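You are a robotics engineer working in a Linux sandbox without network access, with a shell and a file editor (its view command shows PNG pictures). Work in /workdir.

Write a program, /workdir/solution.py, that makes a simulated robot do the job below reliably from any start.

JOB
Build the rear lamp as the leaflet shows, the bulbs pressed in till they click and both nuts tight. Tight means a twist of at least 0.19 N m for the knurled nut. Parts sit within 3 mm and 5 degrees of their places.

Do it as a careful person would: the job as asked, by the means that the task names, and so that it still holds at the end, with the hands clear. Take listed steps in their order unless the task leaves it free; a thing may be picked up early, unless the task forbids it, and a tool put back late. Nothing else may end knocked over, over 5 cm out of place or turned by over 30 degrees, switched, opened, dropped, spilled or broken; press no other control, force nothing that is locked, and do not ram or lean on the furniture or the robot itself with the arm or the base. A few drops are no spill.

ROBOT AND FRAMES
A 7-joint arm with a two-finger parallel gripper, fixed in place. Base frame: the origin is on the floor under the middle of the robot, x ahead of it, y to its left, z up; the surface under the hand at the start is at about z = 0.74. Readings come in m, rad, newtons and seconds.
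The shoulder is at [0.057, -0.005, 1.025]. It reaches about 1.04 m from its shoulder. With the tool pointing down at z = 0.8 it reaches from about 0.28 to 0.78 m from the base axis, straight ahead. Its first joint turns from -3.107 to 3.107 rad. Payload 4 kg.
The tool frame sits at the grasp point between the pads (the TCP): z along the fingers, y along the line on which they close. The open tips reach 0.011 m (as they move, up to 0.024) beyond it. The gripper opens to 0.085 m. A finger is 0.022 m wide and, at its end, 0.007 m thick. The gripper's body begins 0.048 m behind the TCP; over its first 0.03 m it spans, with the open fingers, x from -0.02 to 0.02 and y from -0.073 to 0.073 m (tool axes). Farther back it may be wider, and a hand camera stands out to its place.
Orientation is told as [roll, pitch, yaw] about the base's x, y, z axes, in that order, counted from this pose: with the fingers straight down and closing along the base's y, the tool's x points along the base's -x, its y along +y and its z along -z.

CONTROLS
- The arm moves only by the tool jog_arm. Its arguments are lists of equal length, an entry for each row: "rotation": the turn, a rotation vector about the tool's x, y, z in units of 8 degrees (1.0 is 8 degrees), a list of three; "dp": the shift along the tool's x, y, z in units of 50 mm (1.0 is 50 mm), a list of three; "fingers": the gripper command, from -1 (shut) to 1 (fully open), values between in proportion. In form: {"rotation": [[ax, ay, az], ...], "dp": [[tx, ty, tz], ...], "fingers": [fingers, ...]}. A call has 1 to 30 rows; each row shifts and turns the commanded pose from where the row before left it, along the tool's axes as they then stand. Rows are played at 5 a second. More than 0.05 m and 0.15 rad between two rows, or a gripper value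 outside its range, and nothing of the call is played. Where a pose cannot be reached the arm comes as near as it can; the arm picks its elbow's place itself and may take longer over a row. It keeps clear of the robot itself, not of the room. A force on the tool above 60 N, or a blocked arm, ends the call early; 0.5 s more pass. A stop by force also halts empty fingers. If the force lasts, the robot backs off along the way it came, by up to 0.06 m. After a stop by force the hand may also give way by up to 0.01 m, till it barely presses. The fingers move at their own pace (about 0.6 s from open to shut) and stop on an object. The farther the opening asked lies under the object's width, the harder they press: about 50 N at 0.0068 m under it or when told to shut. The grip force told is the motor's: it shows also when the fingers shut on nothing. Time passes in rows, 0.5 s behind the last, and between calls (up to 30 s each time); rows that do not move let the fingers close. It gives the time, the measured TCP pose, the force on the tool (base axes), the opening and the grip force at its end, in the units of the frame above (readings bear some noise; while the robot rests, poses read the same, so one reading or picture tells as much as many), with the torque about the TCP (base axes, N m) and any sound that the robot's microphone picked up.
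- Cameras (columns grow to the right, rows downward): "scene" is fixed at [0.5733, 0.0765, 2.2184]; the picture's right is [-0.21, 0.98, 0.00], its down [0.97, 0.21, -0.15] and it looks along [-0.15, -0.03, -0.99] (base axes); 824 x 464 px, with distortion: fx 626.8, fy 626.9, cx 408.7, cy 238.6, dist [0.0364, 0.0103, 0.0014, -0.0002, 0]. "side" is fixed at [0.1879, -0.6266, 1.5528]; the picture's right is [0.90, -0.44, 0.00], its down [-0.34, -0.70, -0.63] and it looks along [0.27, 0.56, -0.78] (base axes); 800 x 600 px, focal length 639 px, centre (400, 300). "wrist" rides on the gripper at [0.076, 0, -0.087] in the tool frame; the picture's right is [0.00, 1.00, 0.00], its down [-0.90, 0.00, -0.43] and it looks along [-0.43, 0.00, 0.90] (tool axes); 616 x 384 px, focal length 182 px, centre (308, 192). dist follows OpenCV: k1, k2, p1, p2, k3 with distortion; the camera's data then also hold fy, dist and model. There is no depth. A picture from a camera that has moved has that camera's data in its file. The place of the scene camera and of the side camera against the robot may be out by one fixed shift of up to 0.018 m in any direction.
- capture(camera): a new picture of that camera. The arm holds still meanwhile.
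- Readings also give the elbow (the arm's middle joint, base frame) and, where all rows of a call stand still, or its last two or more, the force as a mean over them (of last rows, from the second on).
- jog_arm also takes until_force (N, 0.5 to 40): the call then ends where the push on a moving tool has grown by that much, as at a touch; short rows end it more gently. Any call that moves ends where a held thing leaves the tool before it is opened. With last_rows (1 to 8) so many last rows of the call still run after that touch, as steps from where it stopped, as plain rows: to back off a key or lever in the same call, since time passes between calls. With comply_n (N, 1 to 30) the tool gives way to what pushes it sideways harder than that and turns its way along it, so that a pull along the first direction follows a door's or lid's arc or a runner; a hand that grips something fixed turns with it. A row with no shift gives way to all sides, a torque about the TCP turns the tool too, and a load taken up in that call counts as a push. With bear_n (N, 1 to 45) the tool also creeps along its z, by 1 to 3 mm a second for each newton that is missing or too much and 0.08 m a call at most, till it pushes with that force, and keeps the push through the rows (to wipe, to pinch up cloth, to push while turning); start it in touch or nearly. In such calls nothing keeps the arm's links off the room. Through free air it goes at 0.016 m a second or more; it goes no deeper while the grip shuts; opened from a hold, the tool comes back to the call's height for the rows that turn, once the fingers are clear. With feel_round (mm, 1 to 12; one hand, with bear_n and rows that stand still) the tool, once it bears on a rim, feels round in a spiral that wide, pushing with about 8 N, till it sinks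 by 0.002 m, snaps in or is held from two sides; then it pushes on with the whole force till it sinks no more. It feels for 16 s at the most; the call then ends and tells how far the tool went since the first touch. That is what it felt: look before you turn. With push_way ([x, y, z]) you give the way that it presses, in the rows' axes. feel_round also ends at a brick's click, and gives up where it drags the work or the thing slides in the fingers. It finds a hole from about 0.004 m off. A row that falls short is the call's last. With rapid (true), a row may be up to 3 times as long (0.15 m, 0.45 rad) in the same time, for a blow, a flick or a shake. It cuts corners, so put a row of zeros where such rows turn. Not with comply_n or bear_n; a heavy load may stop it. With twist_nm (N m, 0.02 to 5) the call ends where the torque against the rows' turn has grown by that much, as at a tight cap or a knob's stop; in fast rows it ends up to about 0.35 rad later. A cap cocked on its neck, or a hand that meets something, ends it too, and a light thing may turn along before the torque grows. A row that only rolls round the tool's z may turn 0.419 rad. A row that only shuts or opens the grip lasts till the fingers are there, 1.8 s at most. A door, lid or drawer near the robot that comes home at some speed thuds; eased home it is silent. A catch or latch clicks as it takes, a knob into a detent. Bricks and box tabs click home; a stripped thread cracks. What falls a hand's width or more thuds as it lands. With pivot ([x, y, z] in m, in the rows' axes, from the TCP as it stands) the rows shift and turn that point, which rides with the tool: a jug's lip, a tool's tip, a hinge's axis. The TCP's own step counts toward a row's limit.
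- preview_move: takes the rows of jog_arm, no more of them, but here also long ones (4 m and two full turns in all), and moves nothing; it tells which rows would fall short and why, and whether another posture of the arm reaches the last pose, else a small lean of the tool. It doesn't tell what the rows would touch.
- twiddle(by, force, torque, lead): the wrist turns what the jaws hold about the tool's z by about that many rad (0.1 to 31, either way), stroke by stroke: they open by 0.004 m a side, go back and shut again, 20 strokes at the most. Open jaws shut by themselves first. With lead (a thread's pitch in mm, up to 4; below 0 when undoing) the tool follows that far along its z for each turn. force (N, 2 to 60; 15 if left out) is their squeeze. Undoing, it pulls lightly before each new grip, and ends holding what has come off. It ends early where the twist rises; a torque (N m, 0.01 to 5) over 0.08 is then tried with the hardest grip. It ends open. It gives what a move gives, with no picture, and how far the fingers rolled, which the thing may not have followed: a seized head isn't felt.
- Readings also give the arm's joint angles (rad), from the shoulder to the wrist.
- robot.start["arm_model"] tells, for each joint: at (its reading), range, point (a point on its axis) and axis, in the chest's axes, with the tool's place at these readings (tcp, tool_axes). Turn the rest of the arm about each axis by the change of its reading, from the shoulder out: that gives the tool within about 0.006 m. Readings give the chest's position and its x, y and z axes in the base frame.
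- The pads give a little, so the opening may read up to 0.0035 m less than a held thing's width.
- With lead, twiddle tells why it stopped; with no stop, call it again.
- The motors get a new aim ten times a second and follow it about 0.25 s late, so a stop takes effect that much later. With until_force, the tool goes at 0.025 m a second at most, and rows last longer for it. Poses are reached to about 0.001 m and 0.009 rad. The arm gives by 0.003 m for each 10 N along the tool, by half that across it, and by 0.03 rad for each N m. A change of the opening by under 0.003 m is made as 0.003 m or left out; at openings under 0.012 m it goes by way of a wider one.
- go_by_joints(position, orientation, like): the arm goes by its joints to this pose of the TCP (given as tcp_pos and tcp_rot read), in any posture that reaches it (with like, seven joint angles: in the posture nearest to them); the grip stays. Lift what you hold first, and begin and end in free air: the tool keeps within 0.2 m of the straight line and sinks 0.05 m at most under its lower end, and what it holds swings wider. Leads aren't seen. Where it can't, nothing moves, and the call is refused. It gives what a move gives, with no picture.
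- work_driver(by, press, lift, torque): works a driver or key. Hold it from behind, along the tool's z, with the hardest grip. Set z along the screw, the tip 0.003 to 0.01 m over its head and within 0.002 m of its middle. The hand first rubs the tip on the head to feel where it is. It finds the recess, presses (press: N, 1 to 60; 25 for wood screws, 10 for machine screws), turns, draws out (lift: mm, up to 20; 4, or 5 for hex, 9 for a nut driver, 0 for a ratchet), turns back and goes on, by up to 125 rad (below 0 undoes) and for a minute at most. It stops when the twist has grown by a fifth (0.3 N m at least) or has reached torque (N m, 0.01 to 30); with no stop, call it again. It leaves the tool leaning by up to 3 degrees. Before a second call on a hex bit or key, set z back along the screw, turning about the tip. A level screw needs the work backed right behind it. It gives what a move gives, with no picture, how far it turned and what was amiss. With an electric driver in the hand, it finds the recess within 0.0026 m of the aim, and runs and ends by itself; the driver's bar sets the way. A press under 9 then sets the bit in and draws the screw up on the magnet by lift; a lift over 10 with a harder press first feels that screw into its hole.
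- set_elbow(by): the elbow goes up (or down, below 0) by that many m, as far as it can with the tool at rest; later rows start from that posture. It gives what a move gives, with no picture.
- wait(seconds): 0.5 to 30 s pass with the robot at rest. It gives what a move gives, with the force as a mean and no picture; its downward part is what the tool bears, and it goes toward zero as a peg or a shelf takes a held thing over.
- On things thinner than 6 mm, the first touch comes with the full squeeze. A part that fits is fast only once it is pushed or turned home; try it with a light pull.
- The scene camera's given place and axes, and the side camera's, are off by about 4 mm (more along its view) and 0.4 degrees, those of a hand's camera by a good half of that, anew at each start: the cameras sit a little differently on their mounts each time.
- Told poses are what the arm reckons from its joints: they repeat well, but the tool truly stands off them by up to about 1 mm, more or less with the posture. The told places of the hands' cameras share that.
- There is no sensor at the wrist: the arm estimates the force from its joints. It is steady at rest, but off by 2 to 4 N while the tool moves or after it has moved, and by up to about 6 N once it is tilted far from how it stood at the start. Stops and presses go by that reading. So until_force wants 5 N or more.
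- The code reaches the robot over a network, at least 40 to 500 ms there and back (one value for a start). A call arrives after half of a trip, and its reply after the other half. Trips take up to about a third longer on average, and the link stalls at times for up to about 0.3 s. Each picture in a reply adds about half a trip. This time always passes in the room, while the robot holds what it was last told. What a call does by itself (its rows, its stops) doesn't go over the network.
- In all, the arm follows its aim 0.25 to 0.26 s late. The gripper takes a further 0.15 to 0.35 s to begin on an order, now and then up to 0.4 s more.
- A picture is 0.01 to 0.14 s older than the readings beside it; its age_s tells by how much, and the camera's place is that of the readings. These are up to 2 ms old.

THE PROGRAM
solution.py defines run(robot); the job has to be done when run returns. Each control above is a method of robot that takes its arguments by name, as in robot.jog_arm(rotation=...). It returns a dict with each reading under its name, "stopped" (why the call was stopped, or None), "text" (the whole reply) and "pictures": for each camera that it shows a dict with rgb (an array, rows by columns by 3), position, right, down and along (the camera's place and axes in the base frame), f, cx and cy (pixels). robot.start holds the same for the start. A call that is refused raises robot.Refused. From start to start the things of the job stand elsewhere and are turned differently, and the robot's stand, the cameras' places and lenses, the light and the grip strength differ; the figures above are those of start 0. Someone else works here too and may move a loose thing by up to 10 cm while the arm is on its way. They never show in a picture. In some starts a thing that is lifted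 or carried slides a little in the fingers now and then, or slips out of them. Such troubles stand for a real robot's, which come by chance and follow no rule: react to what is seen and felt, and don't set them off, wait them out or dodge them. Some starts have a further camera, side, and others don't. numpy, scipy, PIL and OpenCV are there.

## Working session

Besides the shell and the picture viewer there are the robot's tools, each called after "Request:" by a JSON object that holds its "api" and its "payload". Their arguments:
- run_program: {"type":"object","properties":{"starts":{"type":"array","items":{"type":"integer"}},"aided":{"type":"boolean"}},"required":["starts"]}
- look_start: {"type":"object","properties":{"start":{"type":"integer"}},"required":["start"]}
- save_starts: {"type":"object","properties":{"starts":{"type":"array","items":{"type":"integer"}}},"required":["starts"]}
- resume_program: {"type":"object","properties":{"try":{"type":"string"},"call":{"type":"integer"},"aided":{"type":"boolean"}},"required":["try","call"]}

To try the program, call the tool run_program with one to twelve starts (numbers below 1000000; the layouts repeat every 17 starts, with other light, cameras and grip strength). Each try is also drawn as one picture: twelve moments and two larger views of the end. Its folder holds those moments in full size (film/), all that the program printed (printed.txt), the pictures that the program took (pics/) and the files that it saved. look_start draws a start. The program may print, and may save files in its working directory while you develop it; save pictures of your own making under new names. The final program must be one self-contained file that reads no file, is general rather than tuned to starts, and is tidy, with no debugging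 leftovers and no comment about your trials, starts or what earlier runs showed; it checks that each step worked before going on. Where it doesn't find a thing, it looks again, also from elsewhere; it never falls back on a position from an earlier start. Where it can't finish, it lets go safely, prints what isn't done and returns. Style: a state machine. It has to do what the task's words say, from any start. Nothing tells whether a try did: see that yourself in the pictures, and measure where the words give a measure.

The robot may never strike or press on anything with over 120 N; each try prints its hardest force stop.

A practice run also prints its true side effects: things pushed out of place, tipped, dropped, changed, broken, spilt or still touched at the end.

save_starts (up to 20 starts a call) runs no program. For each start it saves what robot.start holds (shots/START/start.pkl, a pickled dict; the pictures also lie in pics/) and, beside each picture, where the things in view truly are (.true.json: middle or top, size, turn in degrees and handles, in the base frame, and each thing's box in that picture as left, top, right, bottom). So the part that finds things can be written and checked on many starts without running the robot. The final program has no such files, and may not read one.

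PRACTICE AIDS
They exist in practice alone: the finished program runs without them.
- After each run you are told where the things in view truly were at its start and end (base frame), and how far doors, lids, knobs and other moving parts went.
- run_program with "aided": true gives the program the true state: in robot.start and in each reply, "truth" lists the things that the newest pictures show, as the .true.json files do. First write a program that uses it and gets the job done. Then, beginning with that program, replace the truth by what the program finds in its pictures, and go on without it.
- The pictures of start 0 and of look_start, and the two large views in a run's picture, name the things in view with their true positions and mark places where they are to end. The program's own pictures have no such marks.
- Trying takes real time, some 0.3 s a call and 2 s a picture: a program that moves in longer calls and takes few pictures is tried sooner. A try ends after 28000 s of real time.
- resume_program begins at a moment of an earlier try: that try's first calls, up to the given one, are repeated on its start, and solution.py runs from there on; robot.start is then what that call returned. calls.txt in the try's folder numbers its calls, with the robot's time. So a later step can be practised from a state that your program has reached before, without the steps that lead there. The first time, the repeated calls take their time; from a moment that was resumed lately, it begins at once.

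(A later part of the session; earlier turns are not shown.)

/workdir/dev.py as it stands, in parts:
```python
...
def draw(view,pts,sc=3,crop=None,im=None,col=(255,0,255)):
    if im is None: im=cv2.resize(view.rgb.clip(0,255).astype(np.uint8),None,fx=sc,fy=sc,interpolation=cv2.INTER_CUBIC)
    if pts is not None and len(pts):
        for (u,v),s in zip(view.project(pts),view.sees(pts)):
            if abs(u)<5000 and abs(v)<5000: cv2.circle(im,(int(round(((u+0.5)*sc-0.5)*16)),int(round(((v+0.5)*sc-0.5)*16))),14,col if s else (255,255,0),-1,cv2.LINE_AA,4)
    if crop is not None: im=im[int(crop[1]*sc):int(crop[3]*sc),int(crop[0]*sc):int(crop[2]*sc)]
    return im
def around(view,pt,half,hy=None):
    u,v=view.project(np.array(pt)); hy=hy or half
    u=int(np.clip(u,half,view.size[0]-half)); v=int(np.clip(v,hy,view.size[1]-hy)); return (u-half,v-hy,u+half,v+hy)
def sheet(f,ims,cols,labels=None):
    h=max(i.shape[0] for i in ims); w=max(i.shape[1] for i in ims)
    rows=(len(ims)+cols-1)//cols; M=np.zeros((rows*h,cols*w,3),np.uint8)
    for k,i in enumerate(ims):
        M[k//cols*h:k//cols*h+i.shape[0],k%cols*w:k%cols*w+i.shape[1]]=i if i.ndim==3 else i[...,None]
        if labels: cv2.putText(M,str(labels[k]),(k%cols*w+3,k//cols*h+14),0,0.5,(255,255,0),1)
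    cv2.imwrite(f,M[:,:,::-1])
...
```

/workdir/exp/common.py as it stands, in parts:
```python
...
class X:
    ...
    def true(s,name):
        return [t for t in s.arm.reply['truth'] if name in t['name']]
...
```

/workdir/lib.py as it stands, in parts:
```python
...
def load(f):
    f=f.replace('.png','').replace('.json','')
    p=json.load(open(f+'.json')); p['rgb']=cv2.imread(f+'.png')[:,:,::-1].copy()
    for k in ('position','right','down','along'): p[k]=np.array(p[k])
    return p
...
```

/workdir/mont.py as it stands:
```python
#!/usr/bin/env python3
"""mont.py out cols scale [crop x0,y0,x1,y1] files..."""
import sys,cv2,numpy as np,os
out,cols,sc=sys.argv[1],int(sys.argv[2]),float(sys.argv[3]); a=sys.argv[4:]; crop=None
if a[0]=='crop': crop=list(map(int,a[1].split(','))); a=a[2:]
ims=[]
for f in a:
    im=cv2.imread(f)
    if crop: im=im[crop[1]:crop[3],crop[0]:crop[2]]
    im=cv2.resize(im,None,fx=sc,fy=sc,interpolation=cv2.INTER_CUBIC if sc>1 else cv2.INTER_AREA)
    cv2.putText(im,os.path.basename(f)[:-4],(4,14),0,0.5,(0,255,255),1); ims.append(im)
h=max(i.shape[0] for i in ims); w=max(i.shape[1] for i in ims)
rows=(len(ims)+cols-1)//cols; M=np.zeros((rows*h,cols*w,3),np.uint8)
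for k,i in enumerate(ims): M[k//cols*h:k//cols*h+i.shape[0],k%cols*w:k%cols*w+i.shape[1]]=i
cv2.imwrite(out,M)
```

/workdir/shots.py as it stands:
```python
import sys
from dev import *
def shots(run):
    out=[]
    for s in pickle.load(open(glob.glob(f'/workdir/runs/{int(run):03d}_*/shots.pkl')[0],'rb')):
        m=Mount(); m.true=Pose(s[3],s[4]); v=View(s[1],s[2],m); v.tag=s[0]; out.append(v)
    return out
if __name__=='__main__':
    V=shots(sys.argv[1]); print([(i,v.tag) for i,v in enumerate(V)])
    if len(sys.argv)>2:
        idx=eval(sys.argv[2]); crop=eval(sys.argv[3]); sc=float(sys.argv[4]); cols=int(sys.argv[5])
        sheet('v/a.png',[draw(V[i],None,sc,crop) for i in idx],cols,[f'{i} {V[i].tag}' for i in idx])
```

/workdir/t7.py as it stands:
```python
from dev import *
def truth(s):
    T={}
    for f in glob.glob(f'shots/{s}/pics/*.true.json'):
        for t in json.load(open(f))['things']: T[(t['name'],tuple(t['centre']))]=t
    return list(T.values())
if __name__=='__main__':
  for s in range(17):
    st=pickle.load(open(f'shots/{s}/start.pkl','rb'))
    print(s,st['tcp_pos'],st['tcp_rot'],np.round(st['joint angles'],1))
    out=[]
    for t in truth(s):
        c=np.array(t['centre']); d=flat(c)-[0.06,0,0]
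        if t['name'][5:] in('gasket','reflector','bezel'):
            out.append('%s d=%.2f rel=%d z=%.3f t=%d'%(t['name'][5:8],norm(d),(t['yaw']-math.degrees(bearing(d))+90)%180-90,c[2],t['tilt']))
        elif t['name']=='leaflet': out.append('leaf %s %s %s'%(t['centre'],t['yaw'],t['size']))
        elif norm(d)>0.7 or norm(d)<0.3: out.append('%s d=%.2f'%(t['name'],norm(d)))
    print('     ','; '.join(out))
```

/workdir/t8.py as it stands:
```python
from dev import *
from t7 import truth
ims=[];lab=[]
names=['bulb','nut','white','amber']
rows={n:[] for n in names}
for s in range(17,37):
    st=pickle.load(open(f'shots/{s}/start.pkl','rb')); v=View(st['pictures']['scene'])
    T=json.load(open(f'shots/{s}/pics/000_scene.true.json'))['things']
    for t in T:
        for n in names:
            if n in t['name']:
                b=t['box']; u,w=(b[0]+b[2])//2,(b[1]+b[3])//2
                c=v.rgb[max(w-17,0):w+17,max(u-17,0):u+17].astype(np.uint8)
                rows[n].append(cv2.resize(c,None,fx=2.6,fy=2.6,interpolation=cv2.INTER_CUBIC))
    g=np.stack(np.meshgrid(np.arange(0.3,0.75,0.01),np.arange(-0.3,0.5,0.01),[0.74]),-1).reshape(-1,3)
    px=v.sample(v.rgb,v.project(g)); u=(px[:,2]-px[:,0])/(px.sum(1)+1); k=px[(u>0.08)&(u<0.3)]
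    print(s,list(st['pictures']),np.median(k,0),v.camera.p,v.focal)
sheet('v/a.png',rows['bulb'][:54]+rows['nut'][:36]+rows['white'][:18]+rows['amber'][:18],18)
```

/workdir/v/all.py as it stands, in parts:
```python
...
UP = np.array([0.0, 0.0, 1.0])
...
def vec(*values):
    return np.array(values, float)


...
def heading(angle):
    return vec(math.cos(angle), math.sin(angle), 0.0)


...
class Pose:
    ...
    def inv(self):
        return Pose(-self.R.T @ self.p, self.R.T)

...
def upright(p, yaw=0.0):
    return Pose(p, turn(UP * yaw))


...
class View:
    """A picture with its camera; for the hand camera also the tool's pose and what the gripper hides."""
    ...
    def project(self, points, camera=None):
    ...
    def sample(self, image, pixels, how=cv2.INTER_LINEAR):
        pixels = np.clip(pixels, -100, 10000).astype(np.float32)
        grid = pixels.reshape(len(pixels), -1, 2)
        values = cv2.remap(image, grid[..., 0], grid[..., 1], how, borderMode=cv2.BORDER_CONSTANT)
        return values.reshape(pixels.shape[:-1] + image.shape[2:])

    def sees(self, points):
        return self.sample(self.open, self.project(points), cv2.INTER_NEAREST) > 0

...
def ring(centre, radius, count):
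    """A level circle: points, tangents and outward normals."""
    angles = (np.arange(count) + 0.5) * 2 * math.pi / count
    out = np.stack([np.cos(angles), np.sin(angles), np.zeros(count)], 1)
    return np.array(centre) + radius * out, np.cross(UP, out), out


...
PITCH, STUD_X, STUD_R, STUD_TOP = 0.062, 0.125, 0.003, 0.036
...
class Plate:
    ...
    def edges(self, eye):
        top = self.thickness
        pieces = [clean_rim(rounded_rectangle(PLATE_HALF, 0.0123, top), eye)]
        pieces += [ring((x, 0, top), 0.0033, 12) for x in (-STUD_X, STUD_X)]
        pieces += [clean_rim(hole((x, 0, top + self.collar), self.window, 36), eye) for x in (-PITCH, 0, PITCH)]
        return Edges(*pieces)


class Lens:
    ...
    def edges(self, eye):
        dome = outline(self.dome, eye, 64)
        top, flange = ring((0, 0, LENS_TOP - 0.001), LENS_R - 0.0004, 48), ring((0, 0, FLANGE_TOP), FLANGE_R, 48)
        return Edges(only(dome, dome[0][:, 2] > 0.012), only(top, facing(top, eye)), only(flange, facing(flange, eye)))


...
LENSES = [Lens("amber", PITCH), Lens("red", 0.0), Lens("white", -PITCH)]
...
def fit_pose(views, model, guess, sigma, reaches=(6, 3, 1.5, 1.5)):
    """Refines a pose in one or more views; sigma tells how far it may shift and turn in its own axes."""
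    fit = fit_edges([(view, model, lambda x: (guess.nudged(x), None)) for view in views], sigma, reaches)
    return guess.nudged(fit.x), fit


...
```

View /workdir/v/a.png

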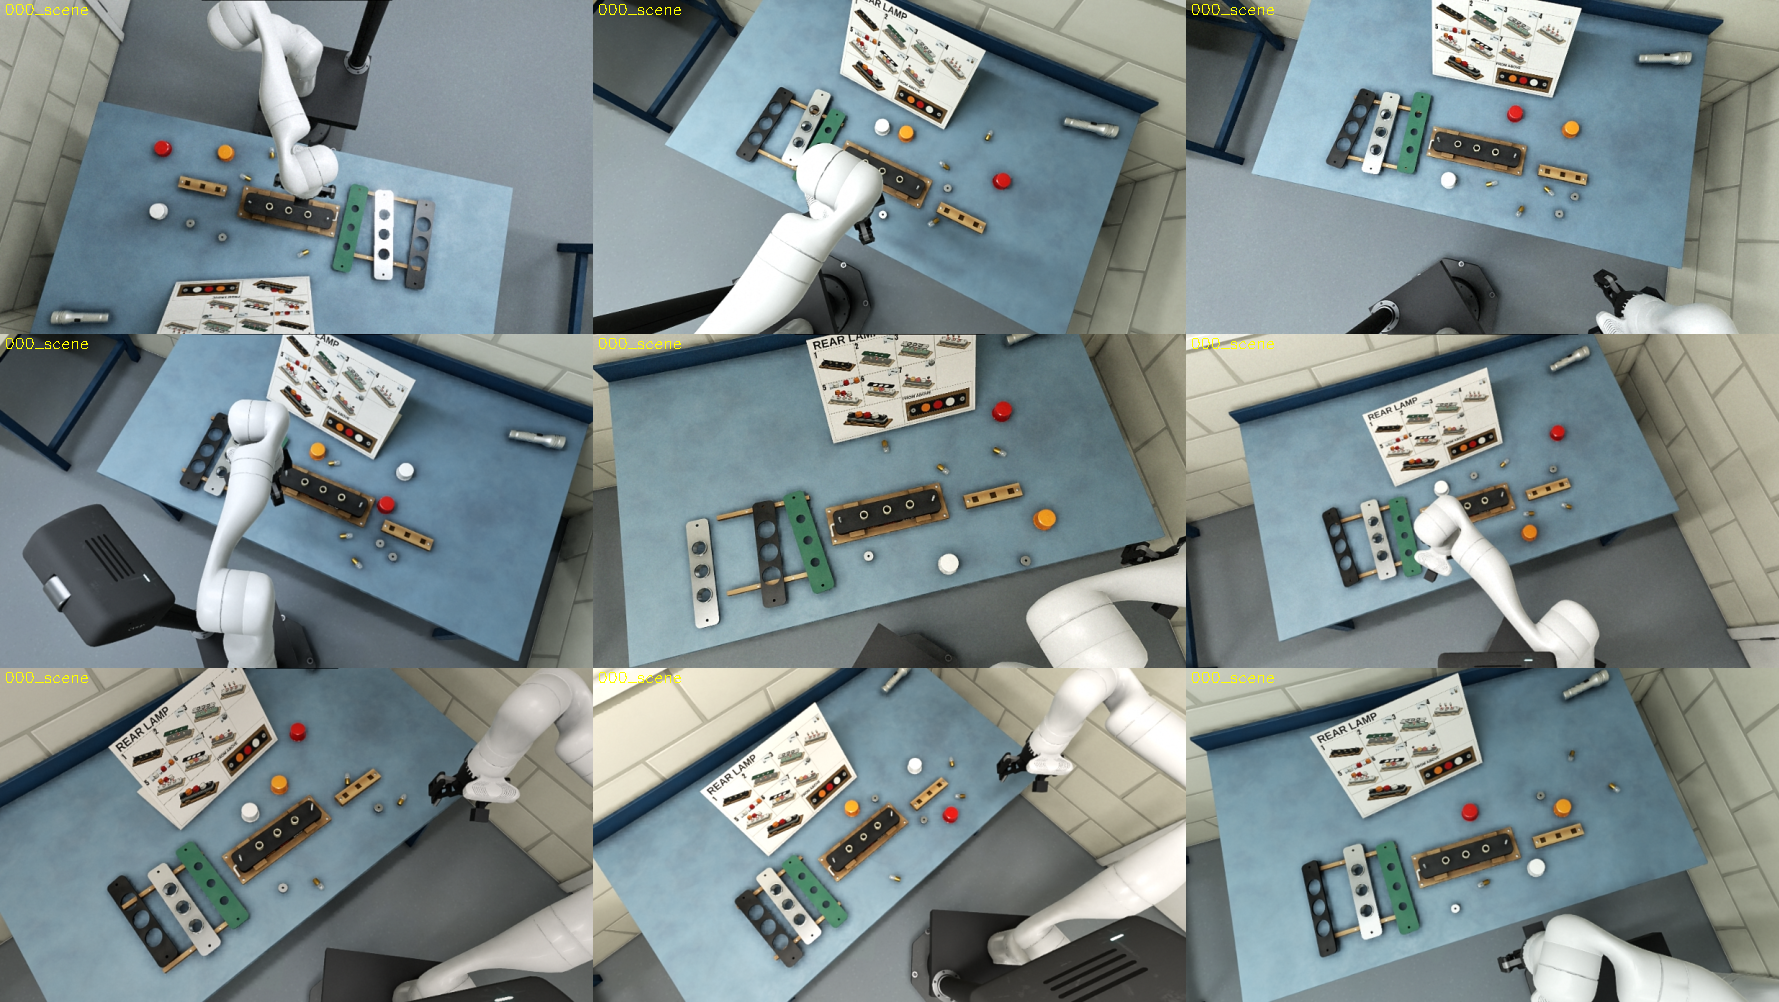

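```bash
cd /workdir && sed -i "s/if n in t\['name'\]:/if n in t['name'] and 'box' in t:/" t8.py && python3 t8.py | tail -15; python3 mont.py v/b.png 5 0.44 $(for i in $(seq 17 36); do echo shots/$i/pics/000_scene.png; done)
```

```text
22 ['scene', 'wrist', 'side'] [114.0576 144.9756 166.3984] [-0.0521  0.3199  1.8589] [626.8 626.9]
23 ['scene', 'wrist', 'side'] [114.9688 141.9751 157.1382] [0.1136 0.1176 2.1907] [626.8 626.9]
24 ['scene', 'wrist', 'side'] [ 98.    123.748 136.043] [0.3043 0.0951 1.8345] [538.9 539. ]
25 ['scene', 'wrist', 'side'] [115.8389 150.0312 171.4062] [0.1953 0.1979 1.8866] [621.3 621.4]
26 ['scene', 'wrist', 'side'] [104.9844 127.4844 137.0576] [ 0.193  -0.0039  1.8312] [626.8 626.9]
27 ['scene', 'wrist', 'side'] [106.2695 133.8125 150.3594] [0.2881 0.2643 1.8415] [626.8 626.9]
28 ['scene', 'wrist', 'side'] [100.5664 127.1558 139.2314] [0.2025 0.2314 1.8535] [486.  486.1]
29 ['scene', 'wrist', 'side'] [107.415  135.3574 150.1626] [ 0.2792 -0.0603  1.8713] [545.4 545.5]
30 ['scene', 'wrist', 'side'] [102.0879 127.25   135.875 ] [0.6818 0.6159 1.849 ] [455.6 455.7]
31 ['scene', 'wrist', 'side'] [118.2188 144.8867 159.335 ] [0.2215 0.2372 1.8366] [394.2 394.2]
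32 ['scene', 'wrist', 'side'] [103.1055 131.458  145.2188] [0.0814 0.209  2.2004] [626.8 626.9]
33 ['scene', 'wrist', 'side'] [ 99.0312 124.7788 137.1533] [0.4566 0.0213 1.8098] [518.2 518.3]
34 ['scene', 'wrist', 'side'] [101.9648 128.     138.25  ] [ 0.6925 -0.1769  1.8136] [540.3 540.4]
35 ['scene', 'wrist', 'side'] [119.7222 143.7324 170.6685] [0.3261 0.369  1.86  ] [412.2 412.3]
36 ['scene', 'wrist', 'side'] [111.1938 141.1855 159.7764] [0.2718 0.2062 1.8274] [471.9 472. ]
```

View /workdir/v/a.png

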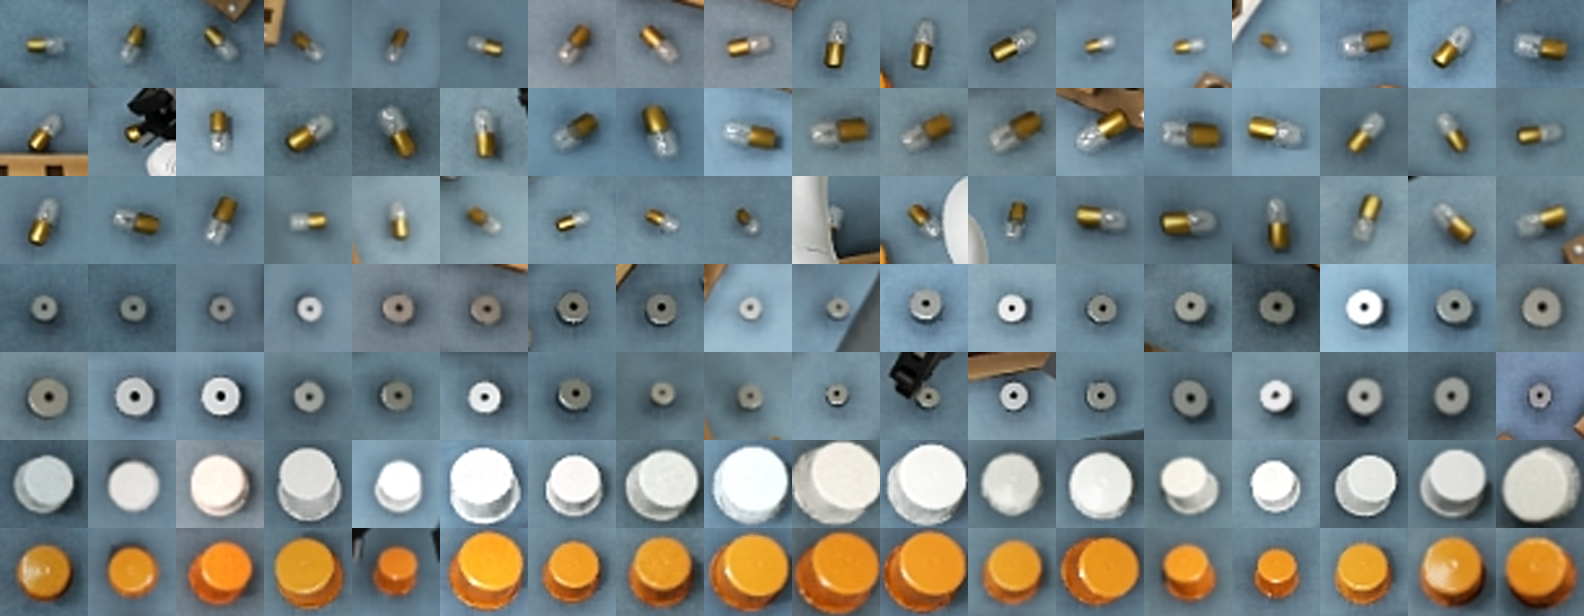

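View /workdir/v/b.png

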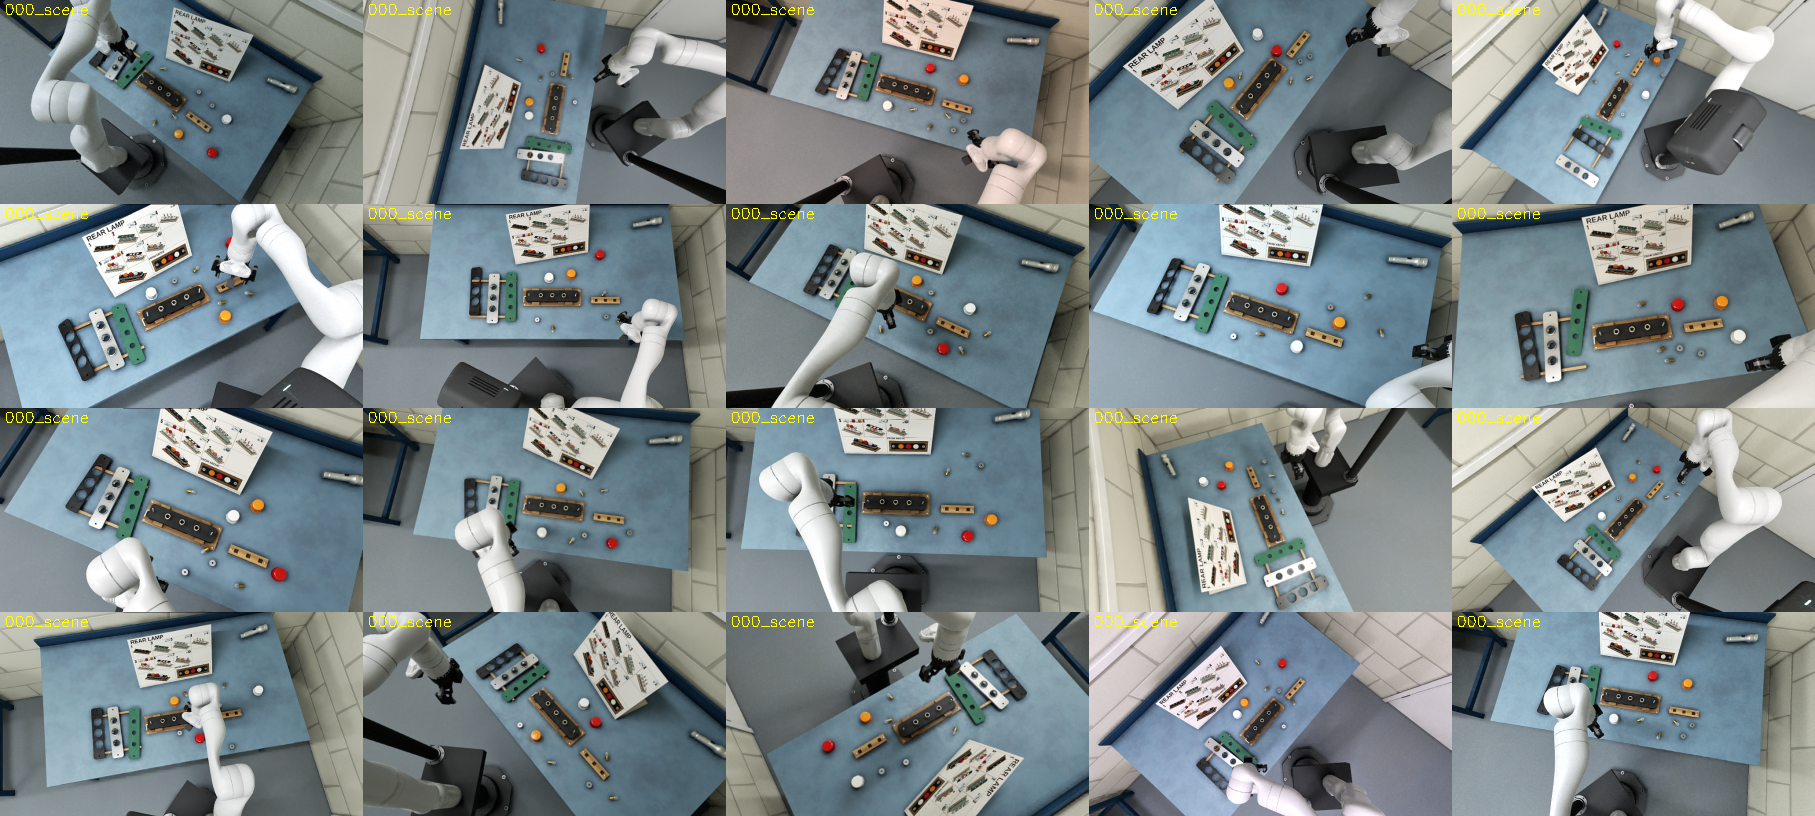

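```bash
cd /workdir && sed -i 's/for s in range(17):/for s in range(17,37):/' t7.py && python3 t7.py | grep -v "^[0-9]" | sed 's/ z=0.7[56][267] t=0//g'; python3 - <<'E'
from shots import *
V=shots(10)
for i in (0,3,5,9,13,14,20,21,30,34,36,43):
    v=V[i]; px=v.rgb[v.open>0]; u=(px[:,2]-px[:,0])/(px.sum(1)+30); k=px[abs(u-np.percentile(u,80))<0.02]; print(i,v.tag,np.median(k,0),np.percentile(u,[20,50,70,80,90,97]))
import json
print(json.load(open('shots/19/pics/000_wrist.json')),json.load(open('shots/22/pics/000_wrist.json')))
E
```

```text
      gas d=0.51 rel=-32; ref d=0.57 rel=-30; bez d=0.65 rel=-46; lamp bulb d=0.26
      gas d=0.58 rel=-22; ref d=0.65 rel=-22; amber lens d=0.71; red lens d=0.79; bez d=0.68 rel=-40; lamp bulb d=0.87
      gas d=0.67 rel=-20; ref d=0.69 rel=-31; amber lens d=0.78; red lens d=0.75; bez d=0.74 rel=-47
      gas d=0.60 rel=-32; ref d=0.65 rel=-33; white lens d=0.74; bez d=0.69 rel=-39
      gas d=0.52 rel=-17; ref d=0.67 rel=-48 z=0.748 t=0; red lens d=0.82; bez d=0.56 rel=-37
      gas d=0.66 rel=-32; ref d=0.72 rel=-35; red lens d=0.83; white lens d=0.71; bez d=0.81 rel=-36 z=0.756 t=20; lamp bulb d=0.73; knurled nut d=0.71
      gas d=0.59 rel=-20; ref d=0.62 rel=-30; red lens d=0.84; bez d=0.71 rel=-33 z=0.755 t=12
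      gas d=0.61 rel=-30; ref d=0.68 rel=-37; bez d=0.72 rel=-41
      gas d=0.73 rel=-49; ref d=0.82 rel=-54; bez d=0.92 rel=-59 z=0.755 t=21; lamp bulb d=0.71
      gas d=0.53 rel=-30 z=0.755 t=5; ref d=0.50 rel=-32; bez d=0.57 rel=-31
      gas d=0.73 rel=-42; ref d=0.82 rel=-54; bez d=0.93 rel=-62; lamp bulb d=0.73
      gas d=0.55 rel=-27; ref d=0.61 rel=-36; bez d=0.66 rel=-35
      gas d=0.43 rel=-27; ref d=0.53 rel=-37; bez d=0.58 rel=-49; lamp bulb d=0.76; knurled nut d=0.75
      gas d=0.66 rel=-42; ref d=0.74 rel=-50; white lens d=0.77; bez d=0.82 rel=-52
      gas d=0.49 rel=-31; ref d=0.53 rel=-37; bez d=0.62 rel=-41; lamp bulb d=0.76
      gas d=0.60 rel=-39; ref d=0.68 rel=-37; white lens d=0.75; bez d=0.75 rel=-44; lamp bulb d=0.73; leaf [0.646, 0.648, 0.873] -43.0 [0.42, 0.193, 0.265]
      gas d=0.63 rel=-19; ref d=0.66 rel=-28; red lens d=0.74; white lens d=0.74; bez d=0.70 rel=-35; lamp bulb d=0.71; lamp bulb d=0.72
      gas d=0.51 rel=-32; ref d=0.57 rel=-30; bez d=0.65 rel=-46; lamp bulb d=0.26
      gas d=0.58 rel=-22; ref d=0.65 rel=-22; amber lens d=0.71; red lens d=0.79; bez d=0.68 rel=-40; lamp bulb d=0.87
      gas d=0.67 rel=-20; ref d=0.69 rel=-31; amber lens d=0.78; red lens d=0.75; bez d=0.74 rel=-47
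0 bulb [113. 142. 158.] [-0.0067  0.0331  0.0893  0.1     0.1094  0.1174]
3 bulb [ 99. 128. 144.] [0.0584 0.0965 0.107  0.1099 0.1132 0.1175]
5 at [142. 172. 188.] [-0.0072  0.0052  0.0731  0.0859  0.0962  0.1101]
9 in [126. 155. 170.] [-0.0184  0.0233  0.0876  0.0931  0.101   0.1134]
13 lens [109. 140. 156.] [-0.0173  0.0772  0.1016  0.1061  0.1098  0.1135]
14 at [ 94. 120. 135.] [-0.0227  0.0933  0.1042  0.107   0.1102  0.1141]
20 lens [111. 143. 159.] [0.0046 0.0994 0.1056 0.1082 0.1111 0.1144]
21 at [ 96. 124. 138.] [0.0885 0.105  0.1084 0.1103 0.1129 0.116 ]
30 lifted [101. 130. 145.] [0.0921 0.1034 0.1076 0.1097 0.1122 0.1154]
34 bezel [121. 153. 170.] [0.0301 0.0853 0.1002 0.1034 0.1071 0.1161]
36 over [131. 163. 179.] [-0.0045  0.0689  0.0885  0.0949  0.1018  0.112 ]
43 done [117. 149. 167.] [-0.011   0.0751  0.1018  0.107   0.1108  0.1147]
{'position': [0.4669, 0.0395, 1.0928], 'right': [-0.0011, 1.0, 0.0002], 'down': [0.9026, 0.0009, 0.4304], 'along': [0.4304, 0.0007, -0.9026], 'f': 182.5, 'cx': 308.0, 'cy': 192.0, 'age_s': 0.015} {'position': [0.3854, 0.2888, 1.1104], 'right': [-0.0002, 1.0, 0.0019], 'down': [0.9028, -0.0006, 0.43], 'along': [0.43, 0.0018, -0.9028], 'f': 182.5, 'cx': 308.0, 'cy': 192.0, 'age_s': 0.084}
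```

```bash
cd /workdir && cat > t9.py <<'E'
from dev import *
TAB=vec(110,140,156)
def table_colour(px):
    u=(px[:,2]-px[:,0])/(px.sum(1)+30)
    px,u=px[px.sum(1)>150],u[px.sum(1)>150]
    c=np.percentile(u,88)
    for _ in range(4): c=u[abs(u-c)<0.025].mean()
    return np.median(px[abs(u-c)<0.025],0)
S={}
for s in range(37):
    st=pickle.load(open(f'shots/{s}/start.pkl','rb')); v=View(st['pictures']['scene'])
    T=json.load(open(f'shots/{s}/pics/000_scene.true.json'))['things']
    g=np.array([heading(a)*r+UP*0.74 for a in np.arange(-1,1.4,0.02) for r in np.arange(0.3,0.9,0.01)])
    g=g[v.sees(g)]; ref=table_colour(v.sample(v.rgb,v.project(g)))
    im=v.rgb*TAB/ref
    def add(n,p):
        c=v.sample(im,v.project(np.array(p))); ss=c.sum(1)+30
        S.setdefault(n,[]).append(np.median(np.stack([(c[:,0]-c[:,2])/ss,(2*c[:,1]-c[:,0]-c[:,2])/ss,c.sum(1)/TAB.sum()],1),0))
    for t in T:
        if 'box' not in t or t['name']=='leaflet': continue
        b=t['box']; c=np.array(t['centre']); n=t['name']
        x0,y0,x1,y1=b; pat=im[max(y0,0):y1,max(x0,0):x1].reshape(-1,3); ss=pat.sum(1)+30
        f=np.stack([(pat[:,0]-pat[:,2])/ss,(2*pat[:,1]-pat[:,0]-pat[:,2])/ss,pat.sum(1)/TAB.sum()],1)
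        if 'bulb' in n:
            if len(f)>20: S.setdefault(n,[]).append(np.median(f[np.argsort(-f[:,0])[:int(0.1*(0.038*v.focal[0]/1.1)**2)]],0))
        elif 'lens' in n or 'nut' in n:
            cx,cy=(x0+x1)//2,(y0+y1)//2; r=max(2,(x1-x0)//4); pat=im[cy-r:cy+r+1,cx-r:cx+r+1].reshape(-1,3); ss=pat.sum(1)+30
            if len(ss): S.setdefault(n,[]).append(np.median(np.stack([(pat[:,0]-pat[:,2])/ss,(2*pat[:,1]-pat[:,0]-pat[:,2])/ss,pat.sum(1)/TAB.sum()],1),0))
        else:
            P=upright(c,math.radians(t['yaw'])); add(n,P([(x,y,0) for x in(-0.11,-0.1,0.1,0.11) for y in(-0.01,0,0.01)]))
    print(s,ref,end='; ')
print()
for n,a in S.items(): print(n,len(a)); print(np.percentile(a,[0,5,25,50,75,95,100],axis=0).T.round(2))
E
python3 t9.py
```

```text
0 [104.3477 134.7871 151.6875]; 1 [111.3555 142.5205 157.6191]; 2 [123.9707 156.5547 174.1055]; 3 [101.4688 133.7188 154.4238]; 4 [113.4116 139.0889 147.0674]; 5 [107.8789 133.873  145.2666]; 6 [104.8477 128.2812 139.25  ]; 7 [125.5718 153.0054 164.2539]; 8 [101.3545 131.7603 143.2954]; 9 [128.2393 151.9805 164.6758]; 10 [102.0244 131.9082 147.8008]; 11 [119.2837 152.3867 173.5898]; 12 [102.9102 128.4873 141.3623]; 13 [119.25   153.2637 173.6777]; 14 [104.1055 130.0508 145.7188]; 15 [ 98.2559 130.2471 148.4717]; 16 [119.106  146.9531 157.4062]; 17 [ 86.1719 114.2432 128.5283]; 18 [ 98.498  122.8691 137.5059]; 19 [120.0293 134.25   143.375 ]; 20 [ 99.2969 124.8145 137.875 ]; 21 [127.2373 156.9248 174.9961]; 22 [119.5234 151.98   173.9761]; 23 [115.     142.0254 157.1523]; 24 [ 97.8125 123.2617 134.9961]; 25 [114.8125 149.625  170.5352]; 26 [117.7275 141.5088 150.9375]; 27 [103.6875 131.3301 147.1719]; 28 [100.5234 126.75   138.7676]; 29 [104.6562 132.623  147.2383]; 30 [107.54   132.9844 141.6152]; 31 [117.8789 144.625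  159.082 ]; 32 [106.2324 134.7402 148.8809]; 33 [100.4316 126.     138.3525]; 34 [107.1646 132.7124 144.7949]; 35 [118.4419 142.0312 168.96  ]; 36 [110.6919 141.     159.1616]; 
lamp gasket 37
[[-0.1  -0.1  -0.1  -0.1  -0.09 -0.04  0.01]
 [ 0.    0.1   0.24  0.25  0.26  0.26  0.27]
 [ 0.67  0.68  0.71  0.75  0.79  1.38  1.97]]
lamp reflector 37
[[-0.03 -0.02 -0.   -0.    0.    0.01  0.01]
 [-0.    0.    0.01  0.01  0.02  0.02  0.02]
 [ 1.28  1.44  1.52  1.57  1.65  1.85  1.98]]
amber lens 37
[[ 0.31  0.39  0.41  0.43  0.45  0.48  0.5 ]
 [-0.09  0.01  0.08  0.09  0.11  0.14  0.16]
 [ 0.52  0.83  1.02  1.08  1.13  1.19  1.23]]
red lens 37
[[ 0.17  0.56  0.61  0.64  0.68  0.7   0.72]
 [-0.69 -0.67 -0.65 -0.6  -0.58 -0.53 -0.18]
 [ 0.46  0.54  0.58  0.6   0.63  0.7   0.87]]
white lens 37
[[-0.03 -0.02 -0.01 -0.    0.    0.01  0.01]
 [-0.    0.    0.    0.01  0.01  0.02  0.04]
 [ 1.64  1.68  1.72  1.81  1.86  1.94  1.96]]
lamp bezel 37
[[-0.02 -0.01 -0.01 -0.    0.    0.01  0.02]
 [ 0.    0.    0.01  0.01  0.02  0.02  0.02]
 [ 0.26  0.29  0.33  0.44  0.52  0.97  1.74]]
lamp bulb 111
[[-0.02  0.16  0.2   0.25  0.29  0.33  0.37]
 [ 0.02  0.08  0.1   0.12  0.13  0.14  0.17]
 [ 0.41  0.46  0.53  0.59  0.69  0.92  1.03]]
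knurled nut 73
[[-0.03 -0.01 -0.01  0.    0.01  0.01  0.02]
 [-0.01  0.    0.01  0.02  0.03  0.03  0.04]
 [ 0.87  0.93  0.97  1.08  1.46  1.83  1.96]]
```

```bash
cd /workdir && cat > t10.py <<'E'
from shots import *
V=shots(10); ims=[]
for i,c in ((13,(0.347,-0.1934)),(14,(0.347,-0.1934)),(20,(0.3756,-0.398)),(29,(0.578,-0.361))):
    v=V[i]; P=upright((c[0],c[1],0.7402)); L=LENSES[0]
    P,f=fit_pose([v],L.edges,P,[.002,.002,.0003,1e-5,1e-5,1e-5],(3,1.5,1.5)); print(P.p,f.share)
    cr=around(v,P((0,0,0.016)),48)
    ims+= [draw(v,None,4.5,cr),draw(v,P(L.edges(P.inv()(v.camera.p)).points),4.5,cr)]
V=shots(12); v=V[18]; H=upright([0.4901,0.0495,0.7717],1.571)
ims.append(draw(v,None,6,around(v,H((STUD_X,0,0.03)),36)))
ims.append(draw(v,None,6,around(v,H((-STUD_X,0,0.03)),36)))
v=V[2]; P=upright((0.5939,-0.2506,0.74)); cr=around(v,P((0,0,0.01)),30)
ims+=[draw(v,None,7,cr),draw(v,P(np.vstack([ring((0,0,z),r,40)[0] for z,r in((0.017,0.013),(0.004,0.013),(0,0.008))])),7,cr)]
sheet('v/a.png',ims,4)
E
python3 t10.py
```

```text
[ 0.3469 -0.1933  0.7403] 0.8181818181818182
[ 0.347  -0.1936  0.7403] 0.881578947368421
[ 0.3758 -0.3983  0.7402] 0.8461538461538461
[ 0.5779 -0.3608  0.7403] 0.8947368421052632
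```

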